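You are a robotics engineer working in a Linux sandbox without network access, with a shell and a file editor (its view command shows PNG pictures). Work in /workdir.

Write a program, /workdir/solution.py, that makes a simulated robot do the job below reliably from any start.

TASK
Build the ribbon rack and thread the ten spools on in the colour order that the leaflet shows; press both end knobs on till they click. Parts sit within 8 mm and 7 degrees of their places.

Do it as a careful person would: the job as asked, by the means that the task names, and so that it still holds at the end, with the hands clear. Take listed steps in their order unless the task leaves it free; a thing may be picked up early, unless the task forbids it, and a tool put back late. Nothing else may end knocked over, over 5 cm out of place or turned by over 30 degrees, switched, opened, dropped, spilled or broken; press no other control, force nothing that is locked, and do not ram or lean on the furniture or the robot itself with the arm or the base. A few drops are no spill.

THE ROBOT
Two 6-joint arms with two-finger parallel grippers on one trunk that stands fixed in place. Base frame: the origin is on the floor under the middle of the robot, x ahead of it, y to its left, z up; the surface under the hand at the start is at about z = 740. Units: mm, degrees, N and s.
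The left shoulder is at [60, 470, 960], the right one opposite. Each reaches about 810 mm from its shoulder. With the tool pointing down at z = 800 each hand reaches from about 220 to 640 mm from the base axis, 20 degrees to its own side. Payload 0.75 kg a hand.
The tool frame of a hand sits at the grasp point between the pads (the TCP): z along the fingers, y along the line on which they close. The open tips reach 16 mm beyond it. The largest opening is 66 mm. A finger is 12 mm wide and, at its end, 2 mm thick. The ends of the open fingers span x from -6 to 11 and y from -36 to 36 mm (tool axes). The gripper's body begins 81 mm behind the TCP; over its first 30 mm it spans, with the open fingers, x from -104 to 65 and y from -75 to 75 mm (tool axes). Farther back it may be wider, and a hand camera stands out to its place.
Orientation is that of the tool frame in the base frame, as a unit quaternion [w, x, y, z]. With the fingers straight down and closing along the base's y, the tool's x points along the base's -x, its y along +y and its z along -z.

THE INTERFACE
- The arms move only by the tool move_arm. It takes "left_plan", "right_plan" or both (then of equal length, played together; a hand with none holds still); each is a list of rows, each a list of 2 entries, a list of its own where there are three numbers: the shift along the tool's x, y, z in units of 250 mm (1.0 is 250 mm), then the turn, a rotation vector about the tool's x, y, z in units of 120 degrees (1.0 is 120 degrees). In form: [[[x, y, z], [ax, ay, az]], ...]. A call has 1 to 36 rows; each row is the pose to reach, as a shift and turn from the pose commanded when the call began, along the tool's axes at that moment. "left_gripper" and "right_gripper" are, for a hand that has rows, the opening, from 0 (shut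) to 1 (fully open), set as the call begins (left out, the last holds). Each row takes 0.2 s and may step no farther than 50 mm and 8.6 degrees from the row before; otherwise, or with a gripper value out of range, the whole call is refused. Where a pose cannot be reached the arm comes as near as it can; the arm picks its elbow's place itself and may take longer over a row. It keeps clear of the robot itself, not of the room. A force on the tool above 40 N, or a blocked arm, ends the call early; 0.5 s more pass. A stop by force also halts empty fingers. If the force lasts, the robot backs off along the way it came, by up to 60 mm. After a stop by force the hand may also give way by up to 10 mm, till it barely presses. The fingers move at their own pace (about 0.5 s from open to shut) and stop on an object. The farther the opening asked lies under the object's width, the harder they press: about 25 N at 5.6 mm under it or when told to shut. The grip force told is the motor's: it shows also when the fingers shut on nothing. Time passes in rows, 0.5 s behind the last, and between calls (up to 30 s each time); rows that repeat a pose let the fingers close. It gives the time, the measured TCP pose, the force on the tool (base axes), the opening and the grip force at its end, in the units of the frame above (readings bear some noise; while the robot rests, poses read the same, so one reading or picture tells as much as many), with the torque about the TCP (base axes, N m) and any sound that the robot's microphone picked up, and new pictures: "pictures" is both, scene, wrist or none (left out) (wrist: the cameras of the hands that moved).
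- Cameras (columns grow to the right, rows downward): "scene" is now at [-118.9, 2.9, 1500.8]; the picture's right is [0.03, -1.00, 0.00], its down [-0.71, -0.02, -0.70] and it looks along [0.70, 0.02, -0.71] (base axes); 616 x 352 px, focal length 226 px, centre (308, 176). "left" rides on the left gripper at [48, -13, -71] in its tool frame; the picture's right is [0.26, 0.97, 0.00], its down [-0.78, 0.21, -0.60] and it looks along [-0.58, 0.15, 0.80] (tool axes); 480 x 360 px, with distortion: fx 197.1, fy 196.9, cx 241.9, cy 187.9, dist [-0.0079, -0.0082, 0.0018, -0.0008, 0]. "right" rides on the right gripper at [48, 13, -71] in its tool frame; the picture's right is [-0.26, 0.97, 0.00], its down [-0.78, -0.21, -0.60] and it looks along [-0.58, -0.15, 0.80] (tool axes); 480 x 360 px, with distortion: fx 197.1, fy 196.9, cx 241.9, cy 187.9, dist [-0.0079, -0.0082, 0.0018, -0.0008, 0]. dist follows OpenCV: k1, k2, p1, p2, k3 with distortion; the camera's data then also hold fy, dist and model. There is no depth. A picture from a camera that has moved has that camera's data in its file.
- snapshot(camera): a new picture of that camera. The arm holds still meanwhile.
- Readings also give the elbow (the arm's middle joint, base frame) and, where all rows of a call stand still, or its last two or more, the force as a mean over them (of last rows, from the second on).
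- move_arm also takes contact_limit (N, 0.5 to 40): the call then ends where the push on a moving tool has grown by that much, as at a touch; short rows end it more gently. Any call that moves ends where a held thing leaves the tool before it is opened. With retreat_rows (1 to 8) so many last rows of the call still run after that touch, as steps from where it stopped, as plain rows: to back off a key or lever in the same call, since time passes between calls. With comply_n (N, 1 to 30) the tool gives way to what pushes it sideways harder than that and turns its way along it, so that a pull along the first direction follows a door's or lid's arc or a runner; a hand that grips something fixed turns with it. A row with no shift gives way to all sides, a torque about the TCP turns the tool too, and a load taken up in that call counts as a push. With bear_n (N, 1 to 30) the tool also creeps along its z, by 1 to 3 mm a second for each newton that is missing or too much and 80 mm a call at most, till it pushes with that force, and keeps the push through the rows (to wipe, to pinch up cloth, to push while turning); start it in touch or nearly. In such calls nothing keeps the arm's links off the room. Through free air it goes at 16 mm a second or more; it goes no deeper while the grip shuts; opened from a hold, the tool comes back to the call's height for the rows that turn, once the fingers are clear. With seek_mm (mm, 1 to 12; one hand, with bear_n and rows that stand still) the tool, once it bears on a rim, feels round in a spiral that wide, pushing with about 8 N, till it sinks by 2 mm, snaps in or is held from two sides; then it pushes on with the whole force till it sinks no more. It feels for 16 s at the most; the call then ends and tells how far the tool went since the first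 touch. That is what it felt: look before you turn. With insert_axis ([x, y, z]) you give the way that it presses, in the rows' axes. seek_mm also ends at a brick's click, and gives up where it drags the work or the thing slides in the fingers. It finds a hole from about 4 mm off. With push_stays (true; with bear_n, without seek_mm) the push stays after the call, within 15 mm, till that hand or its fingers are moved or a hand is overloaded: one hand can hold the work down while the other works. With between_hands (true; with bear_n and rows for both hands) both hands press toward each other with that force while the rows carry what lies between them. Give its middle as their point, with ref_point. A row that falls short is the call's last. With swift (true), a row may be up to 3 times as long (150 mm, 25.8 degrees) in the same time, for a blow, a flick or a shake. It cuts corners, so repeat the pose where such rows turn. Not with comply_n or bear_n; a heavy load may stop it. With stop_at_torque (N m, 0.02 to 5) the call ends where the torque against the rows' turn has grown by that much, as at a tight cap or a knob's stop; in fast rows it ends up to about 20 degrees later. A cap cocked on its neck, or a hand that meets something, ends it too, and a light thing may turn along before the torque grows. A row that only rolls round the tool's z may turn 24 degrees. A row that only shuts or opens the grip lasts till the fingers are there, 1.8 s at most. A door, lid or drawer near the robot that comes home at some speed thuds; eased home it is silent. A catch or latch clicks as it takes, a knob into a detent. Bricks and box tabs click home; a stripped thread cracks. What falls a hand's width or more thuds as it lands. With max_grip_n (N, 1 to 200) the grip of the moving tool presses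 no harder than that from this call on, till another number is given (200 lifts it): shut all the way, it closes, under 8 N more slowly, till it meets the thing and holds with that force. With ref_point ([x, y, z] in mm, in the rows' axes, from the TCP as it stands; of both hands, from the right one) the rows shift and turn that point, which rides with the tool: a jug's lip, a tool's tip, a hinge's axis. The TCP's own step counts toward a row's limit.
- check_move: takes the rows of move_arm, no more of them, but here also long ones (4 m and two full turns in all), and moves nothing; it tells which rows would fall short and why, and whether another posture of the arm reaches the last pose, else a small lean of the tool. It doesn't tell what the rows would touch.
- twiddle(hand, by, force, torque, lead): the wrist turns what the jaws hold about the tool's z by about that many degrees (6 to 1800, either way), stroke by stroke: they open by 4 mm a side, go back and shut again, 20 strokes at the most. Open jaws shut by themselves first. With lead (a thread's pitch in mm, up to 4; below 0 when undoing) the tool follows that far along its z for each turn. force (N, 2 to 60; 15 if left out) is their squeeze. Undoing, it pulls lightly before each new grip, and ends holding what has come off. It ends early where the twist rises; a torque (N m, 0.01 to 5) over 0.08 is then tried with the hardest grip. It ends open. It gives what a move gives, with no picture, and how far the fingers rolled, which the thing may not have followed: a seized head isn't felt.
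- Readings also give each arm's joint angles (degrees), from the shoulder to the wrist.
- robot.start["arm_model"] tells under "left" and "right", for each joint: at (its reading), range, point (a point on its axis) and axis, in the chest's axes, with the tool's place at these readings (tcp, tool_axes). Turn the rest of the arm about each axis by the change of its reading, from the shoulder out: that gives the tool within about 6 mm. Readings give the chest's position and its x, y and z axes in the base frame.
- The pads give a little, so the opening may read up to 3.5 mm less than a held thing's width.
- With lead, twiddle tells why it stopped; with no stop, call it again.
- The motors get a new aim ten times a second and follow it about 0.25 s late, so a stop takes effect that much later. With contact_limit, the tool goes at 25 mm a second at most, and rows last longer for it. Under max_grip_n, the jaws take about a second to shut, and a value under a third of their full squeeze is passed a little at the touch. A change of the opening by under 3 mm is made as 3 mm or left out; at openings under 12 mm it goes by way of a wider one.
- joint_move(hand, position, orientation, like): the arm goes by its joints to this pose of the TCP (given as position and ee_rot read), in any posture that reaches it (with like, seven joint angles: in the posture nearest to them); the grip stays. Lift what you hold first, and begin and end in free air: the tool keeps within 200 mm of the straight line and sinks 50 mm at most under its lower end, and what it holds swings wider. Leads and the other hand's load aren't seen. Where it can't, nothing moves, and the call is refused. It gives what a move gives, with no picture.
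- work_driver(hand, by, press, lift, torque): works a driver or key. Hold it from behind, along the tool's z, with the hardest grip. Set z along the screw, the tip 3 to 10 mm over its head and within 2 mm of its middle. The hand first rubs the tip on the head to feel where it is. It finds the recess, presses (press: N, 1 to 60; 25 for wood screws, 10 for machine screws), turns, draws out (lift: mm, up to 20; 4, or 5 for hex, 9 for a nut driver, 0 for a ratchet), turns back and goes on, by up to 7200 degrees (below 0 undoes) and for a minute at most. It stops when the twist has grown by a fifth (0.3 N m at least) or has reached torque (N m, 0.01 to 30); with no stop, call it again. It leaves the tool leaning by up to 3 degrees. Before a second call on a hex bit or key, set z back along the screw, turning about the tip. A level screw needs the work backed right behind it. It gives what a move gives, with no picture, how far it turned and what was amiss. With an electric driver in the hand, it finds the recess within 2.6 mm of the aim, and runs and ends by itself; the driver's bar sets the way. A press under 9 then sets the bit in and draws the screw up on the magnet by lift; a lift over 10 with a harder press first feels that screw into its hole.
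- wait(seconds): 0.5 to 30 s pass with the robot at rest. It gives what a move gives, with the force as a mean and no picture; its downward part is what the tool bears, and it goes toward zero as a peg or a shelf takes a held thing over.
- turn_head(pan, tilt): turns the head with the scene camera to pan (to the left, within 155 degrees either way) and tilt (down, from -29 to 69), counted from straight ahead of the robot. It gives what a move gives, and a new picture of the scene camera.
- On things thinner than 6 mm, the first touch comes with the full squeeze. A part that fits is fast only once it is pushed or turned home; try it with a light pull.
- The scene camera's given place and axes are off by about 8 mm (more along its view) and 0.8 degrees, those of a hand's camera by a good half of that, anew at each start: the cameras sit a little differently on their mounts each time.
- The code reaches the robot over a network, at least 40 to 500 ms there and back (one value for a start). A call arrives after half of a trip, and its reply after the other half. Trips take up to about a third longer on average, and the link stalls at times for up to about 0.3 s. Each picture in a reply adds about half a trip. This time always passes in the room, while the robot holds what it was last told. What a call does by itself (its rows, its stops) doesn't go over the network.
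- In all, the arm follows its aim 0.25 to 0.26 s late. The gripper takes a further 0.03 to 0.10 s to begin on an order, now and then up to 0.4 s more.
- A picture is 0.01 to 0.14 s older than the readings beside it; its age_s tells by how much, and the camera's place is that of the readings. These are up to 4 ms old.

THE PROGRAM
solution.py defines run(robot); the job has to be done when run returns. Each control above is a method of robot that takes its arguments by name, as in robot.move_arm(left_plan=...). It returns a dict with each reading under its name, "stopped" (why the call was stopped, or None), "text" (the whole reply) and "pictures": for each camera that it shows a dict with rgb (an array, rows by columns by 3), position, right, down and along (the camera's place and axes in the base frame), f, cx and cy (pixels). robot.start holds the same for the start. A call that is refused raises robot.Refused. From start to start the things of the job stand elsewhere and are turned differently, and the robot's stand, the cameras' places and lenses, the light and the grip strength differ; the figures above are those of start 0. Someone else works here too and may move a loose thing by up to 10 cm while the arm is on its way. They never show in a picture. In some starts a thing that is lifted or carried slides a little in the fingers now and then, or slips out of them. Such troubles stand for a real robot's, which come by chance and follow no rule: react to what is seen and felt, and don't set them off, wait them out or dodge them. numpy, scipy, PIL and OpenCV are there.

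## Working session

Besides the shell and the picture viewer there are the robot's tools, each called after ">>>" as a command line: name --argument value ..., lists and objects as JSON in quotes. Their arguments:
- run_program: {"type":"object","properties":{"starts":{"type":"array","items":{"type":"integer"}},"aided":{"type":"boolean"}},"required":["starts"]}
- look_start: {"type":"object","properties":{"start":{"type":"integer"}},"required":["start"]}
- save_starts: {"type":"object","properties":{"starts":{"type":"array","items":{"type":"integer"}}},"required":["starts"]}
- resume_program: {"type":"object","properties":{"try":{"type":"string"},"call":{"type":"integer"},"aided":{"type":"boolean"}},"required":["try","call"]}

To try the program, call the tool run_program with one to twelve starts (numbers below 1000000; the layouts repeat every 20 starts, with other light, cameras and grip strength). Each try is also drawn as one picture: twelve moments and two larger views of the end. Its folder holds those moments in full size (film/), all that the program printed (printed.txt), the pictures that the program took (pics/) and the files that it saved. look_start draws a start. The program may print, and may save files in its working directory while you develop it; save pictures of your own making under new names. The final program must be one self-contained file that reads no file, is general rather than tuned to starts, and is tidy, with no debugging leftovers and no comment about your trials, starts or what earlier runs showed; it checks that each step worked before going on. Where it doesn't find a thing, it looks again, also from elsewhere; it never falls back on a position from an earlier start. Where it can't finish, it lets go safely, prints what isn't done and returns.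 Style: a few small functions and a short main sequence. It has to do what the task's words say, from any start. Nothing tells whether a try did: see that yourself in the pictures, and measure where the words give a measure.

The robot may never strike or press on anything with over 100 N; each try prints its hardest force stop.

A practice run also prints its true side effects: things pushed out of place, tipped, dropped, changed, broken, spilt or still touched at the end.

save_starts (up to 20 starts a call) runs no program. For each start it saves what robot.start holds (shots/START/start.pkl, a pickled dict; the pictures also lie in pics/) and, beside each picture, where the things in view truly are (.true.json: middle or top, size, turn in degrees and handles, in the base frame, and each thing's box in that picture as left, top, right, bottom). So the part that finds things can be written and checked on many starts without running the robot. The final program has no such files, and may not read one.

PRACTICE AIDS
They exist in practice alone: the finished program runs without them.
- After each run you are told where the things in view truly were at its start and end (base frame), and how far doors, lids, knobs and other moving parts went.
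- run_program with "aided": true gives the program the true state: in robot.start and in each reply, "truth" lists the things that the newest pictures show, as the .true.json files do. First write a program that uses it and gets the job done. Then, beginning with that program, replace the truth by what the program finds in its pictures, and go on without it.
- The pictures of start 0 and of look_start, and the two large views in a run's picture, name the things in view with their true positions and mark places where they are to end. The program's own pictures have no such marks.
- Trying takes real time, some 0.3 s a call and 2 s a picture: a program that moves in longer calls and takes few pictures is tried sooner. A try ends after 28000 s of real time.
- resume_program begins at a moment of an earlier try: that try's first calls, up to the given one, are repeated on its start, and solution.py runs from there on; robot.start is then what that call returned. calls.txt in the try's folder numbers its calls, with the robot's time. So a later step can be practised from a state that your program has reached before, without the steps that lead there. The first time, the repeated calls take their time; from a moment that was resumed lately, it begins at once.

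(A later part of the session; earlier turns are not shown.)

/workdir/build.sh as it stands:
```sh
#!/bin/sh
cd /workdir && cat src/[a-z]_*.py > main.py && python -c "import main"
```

```bash
cd /workdir; cat src/f_bench.py; cat devtools.py; cat full.py; cat mock.py
```

```text
# ---------------------------------------------------------------- the bench

FLAT = spread((1, 1, .02), (.02, .02, .4))  # the doubt about a thing that may have slid a little
SLIP = spread((4, .15, 4), (.3, 4, .3))  # the same about a thing that slid between the fingers
HOVER = 70
PARKED = np.array([0, -15, 105, 0, 85, 0.])
OVERVIEW = [(-100, -270, 0), (60, -250, 0), (-130, -60, 0), (-100, 150, 0), (60, 120, 0)]


def back(mm):
    return pose(-mm * Z)


def best(cost):
    if not np.isfinite(cost).any():
        raise Failure("no hand reaches there")
    return np.unravel_index(cost.argmin(), cost.shape) if cost.ndim > 1 else cost.argmin()


class Bench:
    """The robot, the kit and what is known about them."""

    def __init__(self, robot):
        self.robot, self.belief, self.pictures, self.pushed, self.done = robot, Belief(), [], False, set()
        self.head = self.belief.add(Camera("head camera", None), spread(0, 0))
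        self.arms = [Arm(robot, side, self.belief) for side in ("left", "right")]
        self.left, self.right = self.arms
        self.left.other, self.right.other = self.right, self.left
        self.kit = Part("kit", None, pose((0, 0, TABLE_HEIGHT + MAT_THICKNESS)), kit_shapes() + base_shapes())
        self.belief.add(self.kit, spread(0, 0)).shapes = kit_shapes()
        self.base = Part("base", self.kit, np.eye(4), base_shapes())
        self.room = Frame("room", self.kit, shapes=room_shapes())
        self.rails = Frame("rails", self.kit, shapes=self.kit.shapes[1:])
        self.upright, self.tie = make_upright(self.kit), make_tie(self.kit)
        self.rods = [Rod(self.kit, side, self.upright) for side in HOLES]
        self.parts = [self.base, self.upright, self.tie]
        self.parts += [part for rod in self.rods for part in (rod, rod.knob, *rod.spools)]
        for part in self.parts:
            self.belief.add(part, spread(1, (1, .01, 1)))
        for rod in self.rods:
            self.belief.add(rod.hole, spread((.15, 0, .2), (.4, 0, .6)))
        self.belief.loosen(self.base, FLAT, keep=0)
        self.upright.shapes = self.tie.shapes = ()

    def at(self, *place):
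        """A point of the kit's frame in the world."""
        return (self.kit.pose @ (*place, 1))[:3]

    # Seeing

    def jumps(self, camera):
        """The parts that may have moved at a stroke: each with how far and along which axes, the share of its
        edge samples under which that is to be suspected, and how many more a jump has to bring."""
        held = [(arm.held, SLIP, arm.tool.pose, .72, 4) for arm in self.arms
                if arm.held and not (arm.held in self.rods and camera is arm.camera)]
        return held + [(self.base, 4 * FLAT, self.base.pose @ pose(-60 * Y), .72 if self.pushed else .35, 15)]

    def observe(self, shot, camera):
        """Updates the belief from a picture. Where a part fits it badly, a jump of that part is tried."""
        picture, parts = Picture(shot, camera), [part for part in self.parts if part.shapes]
        fit = Fit(self.belief, picture).run(self.kit, parts)
        if fit.searched:
            fits = [fit] + [Fit(self.belief, picture).run(self.kit, parts) for _ in range(3)]
            fit = max(fits, key=lambda fit: fit.tally(self.kit)[1])
        for part, doubt, axes, suspect, gain in self.jumps(camera):
            due, found = fit.tally(part)
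            if due >= 3 * gain and found < suspect * due:
                before = self.belief.cov.copy()
                self.belief.loosen(part, doubt, axes=axes)
                trial = Fit(self.belief, picture).run(self.kit, parts)
                now_due, now_found = trial.tally(part)
                if now_found > max(found + gain, max(found / due + .15, .55) * now_due):
                    fit = trial
                else:
                    self.belief.cov = before
        fit.apply()
        self.pushed &= self.base not in fit.present
        if self.kit in fit.present:
            camera.casts, from_kit = picture.casts, inv(self.kit.pose)
            picture.camera = Camera(camera.name, self.kit, from_kit @ picture.pose)
            picture.hands = [Frame("hand", self.kit, from_kit @ arm.tool.pose, arm.tool.shapes) for arm in self.arms]
            self.pictures = self.pictures[-4:] + [picture]
        return fit

    def look(self, arm):
        if not arm.shot:
            arm.send([arm.command], look=True)
        shot, arm.shot = arm.shot, None
        if arm.held and arm.held not in self.rods:
            self.belief.loosen(arm.held, SLIP / 12, axes=arm.tool.pose)
        return self.observe(shot, arm.camera)

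    def find_kit(self):
        """Finds the mat with its base in a picture of the head's camera."""
        shot = self.robot.turn_head(pan=0, tilt=55)["pictures"]["scene"]
        self.belief.put(self.head, camera_pose(shot), spread((7, 7, 12), .8))
        evidence = Evidence(Picture(shot, self.head), self.kit, [arm.tool for arm in self.arms])
        grid = np.array(list(itertools.product(range(350, 750, 20), range(-200, 500, 20), [self.kit.pose[2, 3]])))
        poses = np.concatenate([pose(grid, yaw * Z) for yaw in (-12, 0, 12)])
        self.belief.put(self.kit, poses[evidence.colour(poses)[0].argmax()], spread((10, 10, 2), (.2, .2, 5)))
        return self.observe(shot, self.head)

    def view(self, arm, target, distance, unlike, room=20, subject=None):
        """Takes a picture of a point from about this far, along a line unlike some others, which it adds to them."""
        sight = unit(arm.camera.local[:3, :3] @ (0, -.25, 1))
        turns = np.array(list(itertools.product(range(0, 360, 20), range(-60, 51, 10), range(-40, 41, 20), (1, 1.35, 1.8))))
        poses = turned(Z, turns[:, 0]) @ turned(Y, 180 + turns[:, 1]) @ turned(X, turns[:, 2])
        poses = pose(target) @ poses @ pose(-arm.camera.local[:3, 3] - distance * turns[:, 3:] * sight)
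        lines, angles = poses[:, :3, :3] @ sight, arm.angles_for(poses)
        cost = (angle(lines, -Z) / 45) ** 2 + 2 * np.log(turns[:, 3]) + norm(angles - arm.angles, axis=1) / 250
        cost += sum(2 * np.exp(-(angle(lines, line) / 30) ** 2) for line in unlike)
        cost += 2 * (render(self.obstacles(arm, [subject]), target, -lines)[0] < distance)
        few = np.argsort(cost + strain(angles))[:500]
        k = few[best(cost[few] + self.cost(arm, poses[few], OPEN, margin=room))]
        unlike.append(lines[k])
        self.travel(arm, angles[k], opening=None if arm.held else OPEN, look=True)
        return self.look(arm)

    def nearer(self, point):
        """The arm that is better placed to look at a point."""
        return min(self.arms, key=lambda arm: norm(arm.origin[:3, 3] - point) + 150 * bool(arm.held))

    def scan(self, spots):
        """Takes pictures of some points from well above whatever may stand there."""
        lines = []
        for spot in spots:
            arm = self.nearer(spot)
            self.park(arm.other)
            self.view(arm, spot, 300, lines, room=90)

    def sees(self, part, arm):
        """Whether a part shows where it is believed to be, in one of two close views."""
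        lines = []
        return any(part in self.view(arm, part.middle(), 170, lines, subject=part).present for _ in range(2))

    def locate(self, part, middle, radius):
        """The likeliest pose of a part that lies near a point, and what the latest pictures say for it."""
        others = [body for body in [self.kit] + self.parts if body.shapes and not body.rides_on(part)]
        evidences = [Evidence(picture, part, others + picture.hands) for picture in self.pictures]
        places = middle + RANDOM.uniform(-radius, radius, (4000 + 100 * radius, 3))
        kit = placed(inv(self.kit.pose), places)
        places[:, 2] = self.at(0, 0, 0)[2] - MAT_THICKNESS * ~within(kit, MAT)
        places[:, 2] += BASE_TOP * (self.base in others) * within(placed(inv(self.base.pose), places), BASE)
        found = []
        for rest in part.rests:
            lift = -placed(pose(turn=rest), part.corners)[:, 2].min()
            turns = np.outer(RANDOM.uniform(0, 360, len(places)), Z)
            T = sift(evidences, pose(places + lift * Z, turns) @ pose(turn=rest))
            found += [polish(evidences, pose(T[:3, 3], turn * Z) @ pose(-T[:3, 3]) @ T) for turn in range(0, 360, 90)]
        T = max(found, key=lambda item: item[1])[0]
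        return T, merit(evidences, T[None])[0]

    def lose(self, part):
        """Notes that a part is no longer where it was."""
        part.shapes, self.pictures = (), []

    def examine(self, part, T):
        """Takes a closer look at a part that seems to lie at T, to tell how it lies. Tells whether it is there."""
        part.shapes = part.model
        self.belief.put(part, T, spread(3, 3))
        arm, lines = self.nearer(part.middle()), [-Z]
        self.park(arm.other)
        if len(part.rests) > 1:
            for _ in range(3):
                self.view(arm, part.middle(), 180, lines, 30, part)
            self.belief.put(part, self.locate(part, part.pose[:3, 3], 15)[0], spread(2, 3))
        return self.sees(part, arm)

    def find(self, part):
        """Looks for a lost part around where it was, then all over the mat.
        A part of the rack that is found nowhere else is taken to be in the rack after all."""
        parent, local, middle = part.parent, part.local, np.r_[part.middle()[:2], self.at(0, 0, 10)[2]]
        self.belief.attach(part, self.kit)
        everywhere = [self.at(*spot) for spot in OVERVIEW]
        for spots, radius in (([] if self.pictures else [middle] * 2, 170), ([middle] * 3, 170), (everywhere, 450)):
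            self.scan(spots)
            T, score = self.locate(part, middle, radius) if self.pictures else (None, 0)
            if score > .2 and self.examine(part, T):
                self.done.discard(part.name)
                return
            part.shapes = ()
        part.parent, part.shapes = parent, () if parent is self.kit else part.model
        self.belief.put(part, parent.pose @ local, spread((.3, 3, .3), .3))
        raise Failure(f"the {part.name} is nowhere to be seen")

    def confirm(self, part):
        """Makes sure of where a part is. Tells whether that took no further move."""
        arm = next((arm for arm in self.arms if arm.shot), self.nearer(part.middle()))
        if part in self.look(arm).present:
            return True
        if part.parent is self.kit:
            self.belief.loosen(part, 4 * FLAT, axes=pose(part.middle()))
        else:
            self.belief.loosen(part, spread(12 * Y, 0))
        if part in self.look(arm).present:
            return True
        if not self.sees(part, arm):
            self.lose(part)
            raise Failure(f"the {part.name} is not where it should be")
        return False

    def touched(self):
        """Allows for the rack having been pushed a little."""
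        self.pushed = True
        self.belief.loosen(self.base, FLAT, axes=self.base.pose @ pose(-60 * Y))
        self.belief.loosen(self.kit, FLAT / 4)
        if self.upright.parent is self.base:
            self.belief.loosen(self.upright, spread(0, .3 * X))
        if self.tie.parent is self.upright:
            self.belief.loosen(self.tie, spread((.3, 1.5, .5), (1, .3, 1.5)))

    # Moving

    def obstacles(self, arm, ignore=()):
        bodies = [body for body in self.belief.bodies() if body not in (arm.tool, arm.held, *ignore)]
        return [self.room] + bodies + [arm.other.forearm()] * (arm.other.tool in bodies)

    def cost(self, arm, poses, opening=None, ignore=(), margin=0):
        """How bad each tool pose is for the joints and for the hand's room; infinite where it can't be."""
        cost = strain(arm.angles_for(poses))
        good = np.isfinite(cost)
        points = hand_points(round(arm.opening if opening is None else opening))
        cost[good] += crowding(clearance(self.obstacles(arm, ignore), poses[good], points, 25 + margin) - margin)
        return cost

    def travel(self, arm, goal, **options):
        """Moves to a posture by the joints, over whatever is in the way."""
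        points = hand_points(round(max(arm.opening, options.get("opening") or 0)))
        if arm.held:
            points = np.vstack([points, placed(arm.held.local, arm.held.skin[0])])
        start, up = arm.angles, np.array([0, -1, 0, 0, 0, 0])
        routes = [[start + first * up, goal + last * up, goal]
                  for first, last in itertools.product((0, 6, 14, 28), repeat=2)]
        routes += [[np.r_[start[0], PARKED[1:3], start[3:]], np.r_[goal[0], PARKED[1:3], goal[3:]], goal + 10 * up, goal]]
        costs = []
        for route in routes:
            path = arm.glide(route, 20)
            room = clearance(self.obstacles(arm), arm.pose_at(path), points)
            wanted, needed = (np.minimum(room[0] + rate * norm((path - start) * LEVERS, axis=1),
                                         room[-1] + rate * norm((path - goal) * LEVERS, axis=1)) for rate in (.3, .07))
            costs.append(len(path) + 8 * np.maximum(np.minimum(wanted, 20) - room, 0).max()
                         + 1e4 * (room < np.minimum(needed - 1, 4)).any())
            if costs[-1] == len(path) and len(costs) == 1:
                break
        if min(costs) > 1e4:
            raise Failure("no free way")
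        if not arm.follow(arm.glide(routes[np.argmin(costs)]), **options):
            raise Failure("the arm was stopped on its way")

    def back_off(self, arm):
        """Takes a hand out of a tight place by the freest of a few straight moves."""
        ways = [back(HOVER), inv(arm.tool.pose) @ pose(HOVER * Z) @ arm.tool.pose]
        paths = [between(arm.tool.pose, arm.tool.pose @ way, 7) for way in ways]
        rooms = [clearance(self.obstacles(arm), path, hand_points(round(arm.opening))).sum()
                 - 100 * np.isinf(strain(arm.angles_for(path))).sum() for path in paths]
        if min(rooms) < 7 * 25:
            arm.follow(arm.angles_for(paths[np.argmax(rooms)]), free=False)

    def park(self, arm):
        if abs(arm.angles - PARKED).max() > 3:
            self.travel(arm, PARKED)
        arm.synchronise()

    def slide(self, arm, T, pace=15, **options):
        """Moves the tool straight to a pose through free air."""
        if not arm.follow(arm.line(T, pace), **options):
            raise Failure("the arm was stopped on its way")
"""Development helpers: recording, overlays, replay, checkpoints."""
import sys, os, pickle, time, glob, traceback, copy
import numpy as np, cv2
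np.set_printoptions(suppress=True, precision=2, linewidth=200)
import re
STD = re.compile(r'^(time|left_|right_|chest|head pan|left joints allow|right joints allow)')
def notes(r): return ' | '.join(l for l in r.get('text', '').split('\n') if not STD.match(l) and not l.startswith('stops so far'))
def pack(r):
    r = dict(r); r['pictures'] = {k: dict(p, rgb=cv2.imencode('.png', p['rgb'])[1]) for k, p in r.get('pictures', {}).items()}
< truncated lines 279-284 >
...0):
        s.robot, s.start, s.Refused, s.calls = robot, robot.start, robot.Refused, first
        s.file = open('replies.pkl', 'wb'); pickle.dump(('start', {}, pack(robot.start)), s.file); s.reply = robot.start
    def __getattr__(s, name):
        f = getattr(s.robot, name)
        def call(**kw):
            try: r = f(**kw)
            except s.Refused as e:
                print('REFUSED', name, e); raise
            s.calls += 1; s.reply = r
            pickle.dump((name, kw, pack(r)), s.file); s.file.flush()
            if name != 'snapshot' and (notes(r) or r.get('stopped')): log(f'  [{s.calls}] {name}', {k: v for k, v in kw.items() if 'plan' not in k}, r.get('stopped'), '::', notes(r)[:400])
            return r
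        return call
def records(folder):
    f = open(folder + '/replies.pkl', 'rb'); out = []
    while True:
        try: out.append(pickle.load(f))
        except Exception: return out
def overlay(m, fit, name, s=2):
    p = fit.picture
    im = cv2.resize(p.rgb.astype(np.uint8)[..., ::-1], None, fx=s, fy=s, interpolation=cv2.INTER_CUBIC)
    try:
        e = m.Edges(p, fit.belief.bodies(), list(fit.agreement)); e.match(np.full(len(e.owner), 2.))
        good = (e.weights > 0) & (np.linalg.norm(e.found - e.pixels, axis=1) < e.tolerance)
        for u, g in zip(e.pixels, good):
            cv2.circle(im, tuple(np.round(((u + .5) * s - .5) * 16).astype(int)), 14, (0, 255, 0) if g else (0, 0, 255), -1, cv2.LINE_AA, 4)
    except Exception as ex: print('overlay', ex)
    if 'head' not in p.camera.name: im = cv2.rotate(im, cv2.ROTATE_180)
    cv2.imwrite(name, im, [cv2.IMWRITE_JPEG_QUALITY, 88])
def brief(fit):
    return ' '.join(f'{b.name.split()[0]}:{n}/{a:.2f}/{fit.colour.get(b, -1):.2f}{"" if b in fit.present else "!" if b in fit.absent else "?"}' for b, (n, a) in fit.agreement.items() if b in fit.absent or b.name == 'kit' or b in FOCUS or 'hand' in getattr(b.parent, 'name', ''))
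FOCUS = []

def instrument(m, rec):
    """Logs looks, failures and lags of a run."""
    os.makedirs('ov', exist_ok=True); os.makedirs('ck', exist_ok=True); lags = []
    observe = m.Bench.observe
    def obs(self, shot, camera):
        t = time.time(); fit = observe(self, shot, camera)
        log(f'[{rec.calls}] {camera.name} {time.time()-t:.1f}s', brief(fit)); overlay(m, fit, f'ov/{rec.calls:03d}.jpg')
        for arm in self.arms:
            if arm.held: log('    held', arm.held.local[:3, 3].round(1), arm.held.local[:3, 1].round(3) * 57.3, 'base', m.gap(self.base.local, np.eye(4))[[0,1,5]].round(1), 'upr', m.gap(self.upright.local, np.eye(4))[[1,3]].round(1))
        return fit
    m.Bench.observe = obs
    follow = m.Arm.follow
    def fol(self, path, *a, **kw):
        before = self.angles; ok = follow(self, path, *a, **kw)
        lags.append((self.side, before, self.aim, self.command, self.angles, self.direction.copy(), self.moved.copy(), ok, len(path)))
        log(f'   [{rec.calls}] {self.side[0]} n{len(path)} miss', (self.pose_at(self.angles)[:3, 3] - self.pose_at(self.aim)[:3, 3]).round(1), 'q', self.angles.round(), 'F', self.force, 'open', self.opening)
        return ok
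    m.Arm.follow = fol
    pick = m.pick
    def pk(bench, part, *a, **k):
        FOCUS[:] = [part]; log('== pick', part.name); return pick(bench, part, *a, **k)
    m.pick = pk
    advance = m.advance
    def adv(arm, seat, end, *a, **k):
        r = advance(arm, seat, end, *a, **k)
        T = np.linalg.inv(seat.pose()) @ seat.part.pose @ np.linalg.inv(seat.stance())
        log(f'  advance to {end - seat.depth:.0f}: at {seat.error()[0] - seat.depth:.1f}', np.delete((T @ (*seat.lead, 1))[:3] - seat.lead, abs(seat.way).argmax()).round(1), 'tilt', m.gap(T, np.eye(4))[3:].round(1), 'F', arm.force, '' if r else 'BLOCKED')
        return r
    m.advance = adv
    def wrap(owner, name, before=None, after=None):
        f = getattr(owner, name)
        def g(*a, **k):
            n, t = rec.calls, time.time()
            if before: before(*a, **k)
            try: r = f(*a, **k)
            except Exception as e:
                if not isinstance(e, m.Failure) and not getattr(e, 'told', 0): traceback.print_exc(file=sys.stdout)
                if not getattr(e, 'told', 0): e.told = 1; log(f'!! [{rec.calls}] FAILURE in {name}: {e} @', [x.name for x in traceback.extract_tb(e.__traceback__) if x.name not in ('g', 'fol', 'adv', 'ch', 'pk')])
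                raise
            if after: log(f'  [{n}-{rec.calls}] {name}', after(r, *a, **k))
            return r
        setattr(owner, name, g)
    def focus(part, text): FOCUS[:] = [part]; log(text, part.name)
    wrap(m, 'feed', after=lambda r, arm, start, stroke, *a: f'{np.linalg.norm(stroke):.0f}: left {r:.1f}')
    wrap(m, 'borne', after=lambda r, arm, slack: r)
    wrap(m, 'squeeze', after=lambda r, bench, way: bench.left.clicked)
    wrap(m, 'shut_on', after=lambda r, bench, arm, part, *a: (arm.side, part.name, arm.opening, arm.tool.pose[:3, 2]))
    wrap(m, 'hand_over', lambda bench, giver, goals: log('== hand over', giver.held.name), lambda r, *a: r.side)
    wrap(m, 'put_down', lambda bench, arm: log('== put down', arm.held.name))
    wrap(m, 'push_home', lambda bench, rod: focus(rod, '== push home'), lambda r, bench, rod: round(rod.sticking_out(), 1))
    wrap(m.Bench, 'find', lambda bench, part: focus(part, '== find'), lambda r, bench, part: m.gap(part.pose, bench.kit.pose))
    wrap(m.Bench, 'locate', after=lambda r, bench, part, *a: (m.gap(r[0], bench.kit.pose), round(r[1], 2)))
    wrap(m.Bench, 'confirm', lambda bench, part: FOCUS.__setitem__(slice(None), [part]), lambda r, bench, part: (part.name, r, m.gap(part.local, np.eye(4))))
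    wrap(m, 'recover', lambda bench, afresh: log('== recover', afresh)); wrap(m, 'witness', lambda bench, arm: log('== witness')); wrap(m, 'feel', lambda arm, seat: log('== feel'), lambda r, *a: r)
    wrap(m, 'threaded_depth', after=lambda r, bench, arm, seat, rods: (round(r, 1), [round(rod.sticking_out(), 1) for rod in rods], [round(bench.belief.cov[bench.belief.span(rod), bench.belief.span(rod)][1, 1] ** .5, 1) for rod in rods]))
    wrap(m, 'look_over', lambda bench: log('== look over')); wrap(m, 'attempt')
    together = m.together
    def tog(commands):
        r = together(commands); log(f'  [{rec.calls}] together', *[f'F {a.force} at {(a.tool.pose - a.pose_at(a.aim))[:3, 3].round(1)}' for a in commands]); return r
    m.together = tog
    for name in [n for n in dir(m) if n.startswith('fit_') or n in ('survey', 'finish', 'press_knob')]:
        def before(bench, *a, name=name):
            checkpoint(bench, f'step{rec.calls:03d}'); log('#####', name, *[getattr(x, 'name', x) for x in a], 'time', rec.reply['time'])
        wrap(m, name, before)
    choose = m.choose
    def ch(bench, part, *a, **k):
        t = time.time(); r = choose(bench, part, *a, **k); log(f'  choose {time.time() - t:.1f}s', r[0].side, 'tool z', (part.pose @ r[1])[:3, 2], 'x', (part.pose @ r[1])[:3, 0], 'at', r[1][:3, 3]); return r
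    m.choose = ch
def log(*a):
    with open('log.txt', 'a') as f: print(*a, file=f)
def checkpoint(bench, name, **extra):
    rec = bench.robot; pics = bench.pictures
    for o in [bench] + bench.arms: o.robot = None
    bench.pictures = []
    pickle.dump((rec.calls, bench, extra), open(f'{name}.pkl' if '/' in name else f'ck_{name}.pkl', 'wb'))
    bench.pictures = pics
    for o in [bench] + bench.arms: o.robot = rec
    if '/' not in name: log('## checkpoint', name, 'call', rec.calls)
def restore(path, rec=None):
    calls, bench, extra = pickle.load(open('/workdir/runs/' + path, 'rb'))
    if rec: rec.calls = calls
    for o in [bench] + bench.arms: o.robot = rec
    bench.arms[1].other, bench.arms[0].other = bench.arms
    return bench
def refresh(m, bench):
    """Gives the parts of an old checkpoint their present models."""
    import types
    start = pickle.load(open('/workdir/shots/0/start.pkl', 'rb')); new = m.Bench(types.SimpleNamespace(start=start))
    for old, part in zip([bench.kit] + bench.parts, [new.kit] + new.parts):
        for key in ('corners', 'skin', 'model', 'symmetries', 'rests', 'grips', 'widths', 'costs'): setattr(old, key, getattr(part, key))
        if old.shapes: old.shapes = part.shapes or part.model
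    bench.room.shapes = m.room_shapes()
    for arm in bench.arms: arm.tool.shapes = m.hand_shapes(round(arm.opening))
    return bench
def resume(m, robot, path):
    """Runs the main loop from a checkpoint."""
    rec = Recorder(robot); bench = refresh(m, restore(path, rec)); instrument(m, rec)
    m.Bench.__init__ = lambda self, robot: setattr(self, '__dict__', vars(bench))
    for arm in bench.arms: arm.shot = None
    return rec, bench
def looks(m, run):
    """Yields (call, bench after the look, picture) of a run."""
    folder = glob.glob('/workdir/runs/' + run + '*')[0]; R = records(folder); cks = sorted(glob.glob(folder + '/ck/*.pkl'))
    calls = [int(os.path.basename(c)[:-4]) for c in cks]
    with_pictures = [k for k, r in enumerate(R) if k and r[2]['pictures']]
    first = calls[0] - with_pictures[0]
    for call, ck in zip(calls, cks):
        bench = restore(ck.split('/runs/')[1]); r = unpack(R[call - first][2])
        for arm in bench.arms:
            if arm.side in r['pictures']: yield call, bench, m.Picture(r['pictures'][arm.side], arm.camera)
import sys; sys.path.insert(0, '/workdir')
from devtools import *
import main as m
def run(robot):
    rec = Recorder(robot); instrument(m, rec)
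    m.run(rec)
    log('END', rec.calls, rec.reply['time'])
"""Kinematic dry run of the planner on the layouts: mock.py LAYOUT [first step]"""
from devtools import *
import json, types
import main as m
from main import *
NOISE = float(os.environ.get('NOISE', 0))
def truth(n):
    things = {}
    for f in glob.glob(f'/workdir/shots/{n}/pics/*.true.json'):
        for t in json.load(open(f))['things']: things.setdefault(t['name'], t)
    return things
class Robot:
    class Refused(Exception): pass
    def __init__(s, n):
        s.start = pickle.load(open(f'/workdir/shots/{n}/start.pkl', 'rb')); s.state = dict(s.start, pictures={}, stopped=None, text=''); s.calls = 0; s.width = 0
    def move_arm(s, **kw):
        s.calls += 1
        for side in ('left', 'right'):
            if side + '_plan' in kw:
                T = Arm.read_pose(types.SimpleNamespace(side=side), s.state); row = kw[side + '_plan'][-1]
                T = T @ pose(np.array(row[0]) * 250, np.array(row[1]) * 120)
                s.state[side + '_position'] = T[:3, 3]; s.state[side + '_ee_rot'] = np.roll(Rotation.from_matrix(T[:3, :3]).as_quat(), 1)
            if side + '_gripper' in kw: s.state[side + '_opening'] = kw[side + '_gripper'] * 66 or s.width
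        return dict(s.state, pictures={side: 1 for side in ('left', 'right') if 'pictures' in kw and side + '_plan' in kw})
    def joint_move(s, **kw): return s.state
def dry(n, first=0, shift=None, verbose=True, last=99):
    robot = Robot(n); bench = Bench(robot); things = truth(n); out = []
    say = lambda *a: out.append(' '.join(str(x) for x in a))
    c = np.array([t for k, t in things.items() if 'red' in k][0]['centre']); kit = np.r_[np.round((c[:2] - (554, -161)) / 50) * 50, 0] + (475.25, 157.85, 749)
    move = np.zeros(3) if shift is None else np.r_[shift, 0] + (475.25, 157.85, 749) - kit
    bench.belief.put(bench.kit, pose(kit + move), spread(0, 0))
    u, t = things['white upright'], things['white tie bar']
    bench.belief.put(bench.upright, pose(np.array(u['centre']) - 48.5 * Z + move, (u['yaw'] + 90) * Z), spread(0, 0))
    bench.belief.put(bench.tie, pose(np.array(t['centre']) + move, (t['yaw'] + 90) * Z) @ turned(X, t['tilt']), spread(0, 0))
    for p in bench.parts: p.shapes = p.model
    for arm in bench.arms: arm.follow(arm.glide([PARKED]))
    m.friction = lambda a, d: 0 * a
    def look(self, arm): arm.shot = None; return types.SimpleNamespace(present=self.parts + [self.kit], absent=[], tally=lambda p: (1, 1))
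    Bench.look = look; m.borne = lambda *a: True; m.squeeze = lambda a, b: setattr(bench.left, 'clicked', True); Arm.press = lambda *a: True
    def shut_on(bench, arm, part, hold, width, *a):
        robot.width = width; O['shut_on'](bench, arm, part, hold, width, *a); robot.width = 0
        if part.parent is not bench.kit and 'hand' not in part.parent.name: say(f'clamp{arm.side[0].upper()} z{arm.tool.pose[:3, 2].round(1)} at{hold[:3, 3].round()} strain{strain(arm.angles):.1f} q{arm.angles[1:3].round()}')
    def grasp(bench, arm, part, hold, width, *a):
        O['grasp'](bench, arm, part, hold, width, *a)
        if a and a[0] < SPARE: say('TIGHT')
        if NOISE: part.local = part.local @ stepped(NOISE * np.random.normal(size=6) * spread((1, .2, 1), (.7, 1.5, .7)))
        k = np.argmin([abs((part.symmetries @ g) - hold).sum((1, 2)).min() for g in part.grips])
        say(f'{arm.side[0].upper()}:w{width:g},z{(arm.tool.pose[:3, 2]).round(1)}'.replace(' ', ''))
    def stance_costs(*a): c = O['stance_costs'](*a); say(f'st{c.min():.1f}' + (f'/{c.argmin() // 4}' if len(c) == 20 else '')); return c
    def view(self, arm, target, *a, **k):
        try: r = O['view'](self, arm, target, *a, **k)
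        except Failure as f: say('NOVIEW', f); raise
        d = target - arm.camera.pose[:3, 3]; hid = render(self.obstacles(arm, [a[3] if len(a) > 3 else None]), target, -unit(d)[None])[0][0] < norm(d)
        say(f'view{arm.side[0].upper()}:{norm(d):.0f}{unit(d).round(1)}{"HID" * int(hid)}'.replace(' ', '')); return r
    Bench.view = view
    m.grasp, m.stance_costs, m.shut_on = grasp, stance_costs, shut_on
    for k, (name, step, *args) in enumerate(leaflet(bench)[1:last]):
        t0 = time.time(); out.clear()
        if k < first:
            if step is fit_upright: bench.belief.attach(bench.upright, bench.base); bench.upright.local = pose(SLOT_FLOOR * Z)
            if step is fit_rod: args[0].local = pose(21 * Y); hang(bench, args[0], 0, 0)
            if step is fit_spool: args[1].parent = args[0].hole; args[1].local = pose((51 - ROD_LENGTH) * Y); hang(bench, args[0], 0, 0)
            if step is fit_tie:
                bench.belief.attach(bench.tie, bench.upright); bench.tie.local = pose((0, -129.5, 65))
                for rod in bench.rods: hang(bench, rod, 0, 0, 22.6)
            continue
        try: step(bench, *args)
        except Failure as f: say('FAILURE', f); print(n, name, *out, traceback.extract_tb(f.__traceback__)[-3].name, traceback.extract_tb(f.__traceback__)[-2].name); return
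        if verbose: print(n, name, *out, f'({time.time() - t0:.0f}s)', flush=True)
    print(n, 'calls', robot.calls)
O = dict(view=m.Bench.view, grasp=m.grasp, stance_costs=m.stance_costs, shut_on=m.shut_on)
if __name__ == '__main__':
    for n in sys.argv[1].split(','):
        n, *shift = map(int, n.split(':')); print('shift', shift) if shift else 0; dry(n, int(sys.argv[2]) if len(sys.argv) > 2 else 0, shift or None, last=int(sys.argv[3]) + 2 if len(sys.argv) > 3 else 99)
```

```bash
cd /workdir; ./build.sh; (OMP_NUM_THREADS=1 NOISE=0.7 timeout 560 python mock.py 0,1,2,3,5,7,9,10 13 > m1.txt 2>&1 &) ; OMP_NUM_THREADS=1 NOISE=0.7 timeout 560 python mock.py 12,14,15,17,18,19,4,6 13 > m2.txt 2>&1; sleep 5; cut -c1-420 m1.txt m2.txt
```

```text
0 tie bar L:w7.6,z[-0.20.3-0.9] st0.7/0 (8s)
0 far knob L:w20,z[-0.30.-1.] stinf R:w24,z[0.30.9-0.3] st0.2 viewL:200[0.2-0.1-1.] clampR z[-0.   0.8 -0.6] at[ -0. -12.   8.] strain0.0 q[56. 57.] clampL z[ 0.  -0.8 -0.7] at[ 0. 21.  8.] strain0.0 q[40. 89.] (15s)
0 near knob L:w24,z[0.-0.-1.] st0.6 clampR z[-0.   0.8 -0.6] at[ -0. -12.   8.] strain0.0 q[44. 84.] clampL z[ 0.  -0.8 -0.7] at[ 0. 21.  8.] strain0.0 q[ 29. 111.] (8s)
0 last check viewL:260[0.1-0.2-1.] viewL:260[0.30.3-0.9] (4s)
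0 calls 156
1 tie bar L:w7.6,z[0.-0.-1.] stinf/0 R:w7.6,z[0.11.0.] st0.2/0 viewL:200[0.1-0.2-1.] (13s)
1 far knob R:w24,z[-0.0.5-0.9] st0.1 viewL:200[0.2-0.1-1.] clampR z[-0.   0.8 -0.6] at[ -0. -12.   8.] strain0.0 q[46. 78.] clampL z[-0.  -0.8 -0.7] at[ 0. 21.  8.] strain0.0 q[46. 78.] (9s)
1 near knob L:w24,z[0.-0.3-1.] st1.8 clampR z[ 0.   0.8 -0.6] at[ -0. -12.   8.] strain0.0 q[ 35. 101.] clampL z[ 0.  -0.8 -0.7] at[ 0. 21.  8.] strain0.0 q[ 34. 100.] (11s)
1 last check viewR:260[0.20.1-1.] viewR:260[-0.30.5-0.8] (4s)
1 calls 159
2 tie bar L:w7.6,z[0.2-0.-1.] st0.2/0 (8s)
2 far knob L:w24,z[0.0.3-1.] st0.8 clampR z[ 0.1  0.8 -0.6] at[ -1. -12.   8.] strain0.0 q[60. 51.] clampL z[ 0.  -0.8 -0.7] at[ 0. 21.  8.] strain0.0 q[39. 91.] (10s)
2 near knob L:w24,z[0.0.3-1.] st0.5 clampR z[ 0.   0.8 -0.6] at[ -0. -12.   8.] strain0.0 q[49. 72.] clampL z[ 0.  -0.8 -0.7] at[ 0. 21.  8.] strain0.0 q[ 28. 114.] (10s)
2 last check viewL:260[-0.-0.1-1.] viewL:260[0.30.5-0.9] (6s)
2 calls 144
3 tie bar L:w7.6,z[0.1-0.5-0.9] st4.1/3 (10s)
3 far knob L:w20,z[-0.30.-1.] stinf R:w24,z[0.31.-0.1] st0.2 viewL:200[0.2-0.1-1.] clampR z[ 0.   0.8 -0.6] at[ -0. -12.   8.] strain0.0 q[51. 69.] clampL z[ 0.  -0.8 -0.7] at[ 0. 21.  8.] strain0.0 q[42. 84.] (17s)
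3 near knob L:w24,z[0.-0.-1.] st1.0 clampR z[ 0.   0.8 -0.6] at[ -0. -12.   8.] strain0.0 q[39. 93.] clampL z[ 0.  -0.8 -0.7] at[ 0. 21.  8.] strain0.0 q[ 31. 107.] (10s)
3 last check viewL:260[0.1-0.2-1.] viewL:260[0.30.3-0.9] (4s)
3 calls 154
5 tie bar L:w7.6,z[-0.20.-1.] st0.1/0 (5s)
5 far knob L:w24,z[0.0.3-1.] st0.7 clampR z[ 0.4  0.8 -0.4] at[ -6. -16.   6.] strain1.5 q[69. 41.] clampL z[ 0.  -0.8 -0.7] at[ 0. 21.  8.] strain0.0 q[46. 77.] (8s)
5 near knob L:w24,z[0.0.3-1.] st0.2 clampR z[ 0.2  0.7 -0.7] at[ -2. -11.   8.] strain0.0 q[60. 47.] clampL z[-0.  -0.8 -0.7] at[ 0. 21.  8.] strain0.0 q[ 33. 103.] (9s)
5 last check viewL:260[0.1-0.2-1.] viewL:260[0.30.4-0.8] (4s)
5 calls 146
7 tie bar L:w7.6,z[0.-0.2-1.] st0.1/0 (7s)
7 far knob L:w24,z[0.0.3-1.] st0.4 clampR z[ 0.2  0.8 -0.5] at[ -3. -12.   6.] strain0.3 q[64. 47.] clampL z[ 0.  -0.8 -0.7] at[ 0. 21.  8.] strain0.0 q[38. 93.] (10s)
7 near knob L:w24,z[0.0.3-1.] st0.4 clampR z[-0.   0.8 -0.6] at[ -0. -12.   8.] strain0.0 q[57. 56.] clampL z[ 0.  -0.8 -0.7] at[ 0. 21.  8.] strain0.0 q[ 27. 115.] (10s)
7 last check viewL:260[0.1-0.2-1.] viewL:260[-0.0.4-0.9] (5s)
7 calls 145
9 tie bar L:w7.6,z[0.60.-0.8] stinf/0 R:w7.6,z[-0.20.7-0.7] st4.3/4 viewL:200[0.2-0.1-1.] (8s)
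9 far knob L:w20,z[-0.30.-1.] stinf R:w24,z[-0.21.-0.2] st0.7 viewL:200[0.2-0.1-1.] clampR z[ 0.4  0.8 -0.5] at[ -4. -12.   6.] strain0.2 q[64. 47.] clampL z[-0.  -0.8 -0.7] at[ 0. 21.  8.] strain0.0 q[59. 50.] (10s)
9 near knob L:w24,z[0.-0.3-1.] st1.0 clampR z[-0.   0.8 -0.6] at[ -0. -12.   8.] strain0.0 q[59. 51.] clampL z[-0.  -0.8 -0.7] at[ 0. 21.  8.] strain0.0 q[42. 84.] (8s)
9 last check viewL:260[0.1-0.2-1.] viewL:260[0.50.3-0.8] (4s)
9 calls 167
10 tie bar L:w7.6,z[0.1-0.6-0.8] st0.6/0 (8s)
10 far knob L:w20,z[-0.30.-1.] stinf R:w24,z[0.1.-0.1] st0.4 viewL:200[0.2-0.1-1.] clampR z[ 0.2  0.8 -0.6] at[ -2. -12.   7.] strain0.0 q[60. 51.] clampL z[-0.  -0.8 -0.7] at[ 0. 21.  8.] strain0.0 q[48. 72.] (15s)
10 near knob L:w24,z[0.-0.-1.] st0.8 clampR z[ 0.   0.8 -0.6] at[ -0. -12.   8.] strain0.0 q[50. 70.] clampL z[ 0.  -0.8 -0.7] at[ 0. 21.  8.] strain0.0 q[35. 99.] (10s)
10 last check viewL:260[0.1-0.2-1.] viewL:260[0.30.3-0.9] (5s)
10 calls 155
12 tie bar L:w7.6,z[0.1-0.3-0.9] stinf/0 R:w7.6,z[-0.10.9-0.3] st0.2/0 viewL:200[0.2-0.1-1.] (9s)
12 far knob L:w20,z[-0.30.-1.] stinf R:w24,z[0.30.9-0.3] st0.6 viewL:200[0.2-0.1-1.] clampR z[ 0.1  0.8 -0.6] at[ -1. -12.   8.] strain0.0 q[58. 54.] clampL z[-0.  -0.8 -0.7] at[ 0. 21.  8.] strain0.0 q[51. 67.] (13s)
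12 near knob L:w24,z[-0.-0.3-1.] st1.3 clampR z[-0.   0.8 -0.6] at[ -0. -12.   8.] strain0.0 q[45. 80.] clampL z[ 0.  -0.8 -0.7] at[ 0. 21.  8.] strain0.0 q[37. 94.] (8s)
12 last check viewL:260[0.1-0.2-1.] viewL:260[0.40.2-0.9] (4s)
12 calls 166
14 tie bar L:w7.6,z[0.-0.-1.] stinf/0 R:w7.6,z[-0.1.-0.3] st0.6/0 viewL:200[0.2-0.1-1.] (8s)
14 far knob L:w20,z[-0.3-0.-1.] stinf R:w24,z[0.21.-0.1] st0.4 viewL:200[0.2-0.1-1.] clampR z[ 0.3  0.8 -0.6] at[ -3. -12.   7.] strain0.0 q[60. 52.] clampL z[ 0.1 -0.8 -0.7] at[-1. 21.  8.] strain0.0 q[59. 50.] (13s)
14 near knob L:w24,z[-0.-0.3-1.] st1.8 clampR z[ 0.   0.8 -0.6] at[ -0. -12.   8.] strain0.0 q[53. 64.] clampL z[-0.  -0.8 -0.7] at[ 0. 21.  8.] strain0.0 q[45. 80.] (8s)
14 last check viewL:260[0.1-0.2-1.] viewL:260[0.50.2-0.8] (3s)
14 calls 169
15 tie bar L:w32,z[0.0.-1.] stinf/0 R:w32,z[0.1.0.] st4.0/1 viewL:200[0.20.-1.] (12s)
15 far knob L:w24,z[0.0.3-1.] st0.4 clampR z[ 0.2  0.8 -0.5] at[ -3. -12.   6.] strain0.3 q[64. 47.] clampL z[ 0.  -0.8 -0.7] at[ 0. 21.  8.] strain0.0 q[38. 93.] (11s)
15 near knob L:w24,z[0.0.3-1.] st0.4 clampR z[-0.   0.8 -0.6] at[ -0. -12.   8.] strain0.0 q[57. 57.] clampL z[ 0.  -0.8 -0.7] at[ 0. 21.  8.] strain0.0 q[ 27. 115.] (12s)
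15 last check viewL:260[0.1-0.2-1.] viewL:260[0.10.4-0.9] (6s)
15 calls 157
17 tie bar L:w7.6,z[-0.-0.-1.] stinf/0 R:w7.6,z[-0.60.7-0.4] st0.9/0 viewL:200[0.2-0.1-1.] (10s)
17 far knob L:w20,z[-0.30.-1.] stinf R:w24,z[-0.11.-0.2] st0.5 viewL:200[0.2-0.1-1.] clampR z[ 0.3  0.8 -0.6] at[ -3. -12.   7.] strain0.0 q[60. 52.] clampL z[ 0.1 -0.8 -0.7] at[-1. 21.  8.] strain0.0 q[59. 50.] (14s)
17 near knob L:w24,z[-0.-0.3-1.] st1.8 clampR z[ 0.   0.8 -0.6] at[ -0. -12.   8.] strain0.0 q[53. 64.] clampL z[-0.  -0.8 -0.7] at[ 0. 21.  8.] strain0.0 q[45. 80.] (8s)
17 last check viewL:260[0.1-0.2-1.] viewL:259[0.50.2-0.8] (3s)
17 calls 170
18 tie bar L:w7.6,z[0.60.3-0.8] st0.7/0 (7s)
18 far knob L:w20,z[-0.30.-1.] stinf R:w24,z[0.30.9-0.3] st0.3 viewL:200[0.2-0.1-1.] clampR z[ 0.2  0.8 -0.6] at[ -2. -12.   7.] strain0.0 q[60. 51.] clampL z[-0.  -0.8 -0.7] at[ 0. 21.  8.] strain0.0 q[48. 72.] (12s)
18 near knob L:w24,z[0.-0.-1.] st0.8 clampR z[ 0.   0.8 -0.6] at[ -0. -12.   8.] strain0.0 q[50. 70.] clampL z[ 0.  -0.8 -0.7] at[ 0. 21.  8.] strain0.0 q[35. 99.] (8s)
18 last check viewL:260[0.1-0.2-1.] viewL:260[0.30.3-0.9] (4s)
18 calls 154
19 tie bar L:w7.6,z[0.5-0.1-0.9] st4.3/3 (7s)
19 far knob L:w20,z[-0.30.-1.] stinf R:w24,z[0.30.9-0.3] st0.4 viewL:200[0.2-0.1-1.] clampR z[-0.   0.8 -0.6] at[ -0. -12.   8.] strain0.0 q[51. 69.] clampL z[ 0.  -0.8 -0.7] at[ 0. 21.  8.] strain0.0 q[42. 84.] (15s)
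19 near knob L:w24,z[0.-0.-1.] st1.1 clampR z[ 0.   0.8 -0.6] at[ -0. -12.   8.] strain0.0 q[39. 93.] clampL z[ 0.  -0.8 -0.7] at[ 0. 21.  8.] strain0.0 q[ 31. 106.] (10s)
19 last check viewL:260[0.1-0.2-1.] viewL:260[0.30.3-0.9] (5s)
19 calls 151
4 tie bar L:w7.6,z[-0.50.1-0.9] st1.9/1 (7s)
4 far knob L:w20,z[-0.30.-1.] stinf R:w24,z[0.30.9-0.3] st0.1 viewL:200[0.2-0.1-1.] clampR z[-0.   0.8 -0.6] at[ -0. -12.   8.] strain0.0 q[51. 69.] clampL z[ 0.  -0.8 -0.7] at[ 0. 21.  8.] strain0.0 q[42. 84.] (16s)
4 near knob L:w24,z[0.-0.-1.] st1.1 clampR z[-0.   0.8 -0.6] at[ -0. -12.   8.] strain0.0 q[39. 93.] clampL z[ 0.  -0.8 -0.7] at[ 0. 21.  8.] strain0.0 q[ 31. 107.] (10s)
4 last check viewL:260[0.1-0.2-1.] viewL:260[0.30.3-0.9] (4s)
4 calls 153
6 tie bar L:w7.6,z[0.10.1-1.] st0.1/0 (5s)
6 far knob L:w24,z[0.0.3-1.] st0.6 clampR z[ 0.4  0.8 -0.4] at[ -6. -16.   6.] strain1.5 q[69. 41.] clampL z[ 0.  -0.8 -0.7] at[ 0. 21.  8.] strain0.0 q[46. 77.] (7s)
6 near knob L:w24,z[0.0.3-1.] st0.2 clampR z[ 0.2  0.7 -0.7] at[ -2. -11.   8.] strain0.0 q[60. 47.] clampL z[-0.  -0.8 -0.7] at[ 0. 21.  8.] strain0.0 q[ 33. 103.] (8s)
6 last check viewL:260[0.1-0.2-1.] viewL:260[0.30.4-0.8] (4s)
6 calls 146
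```

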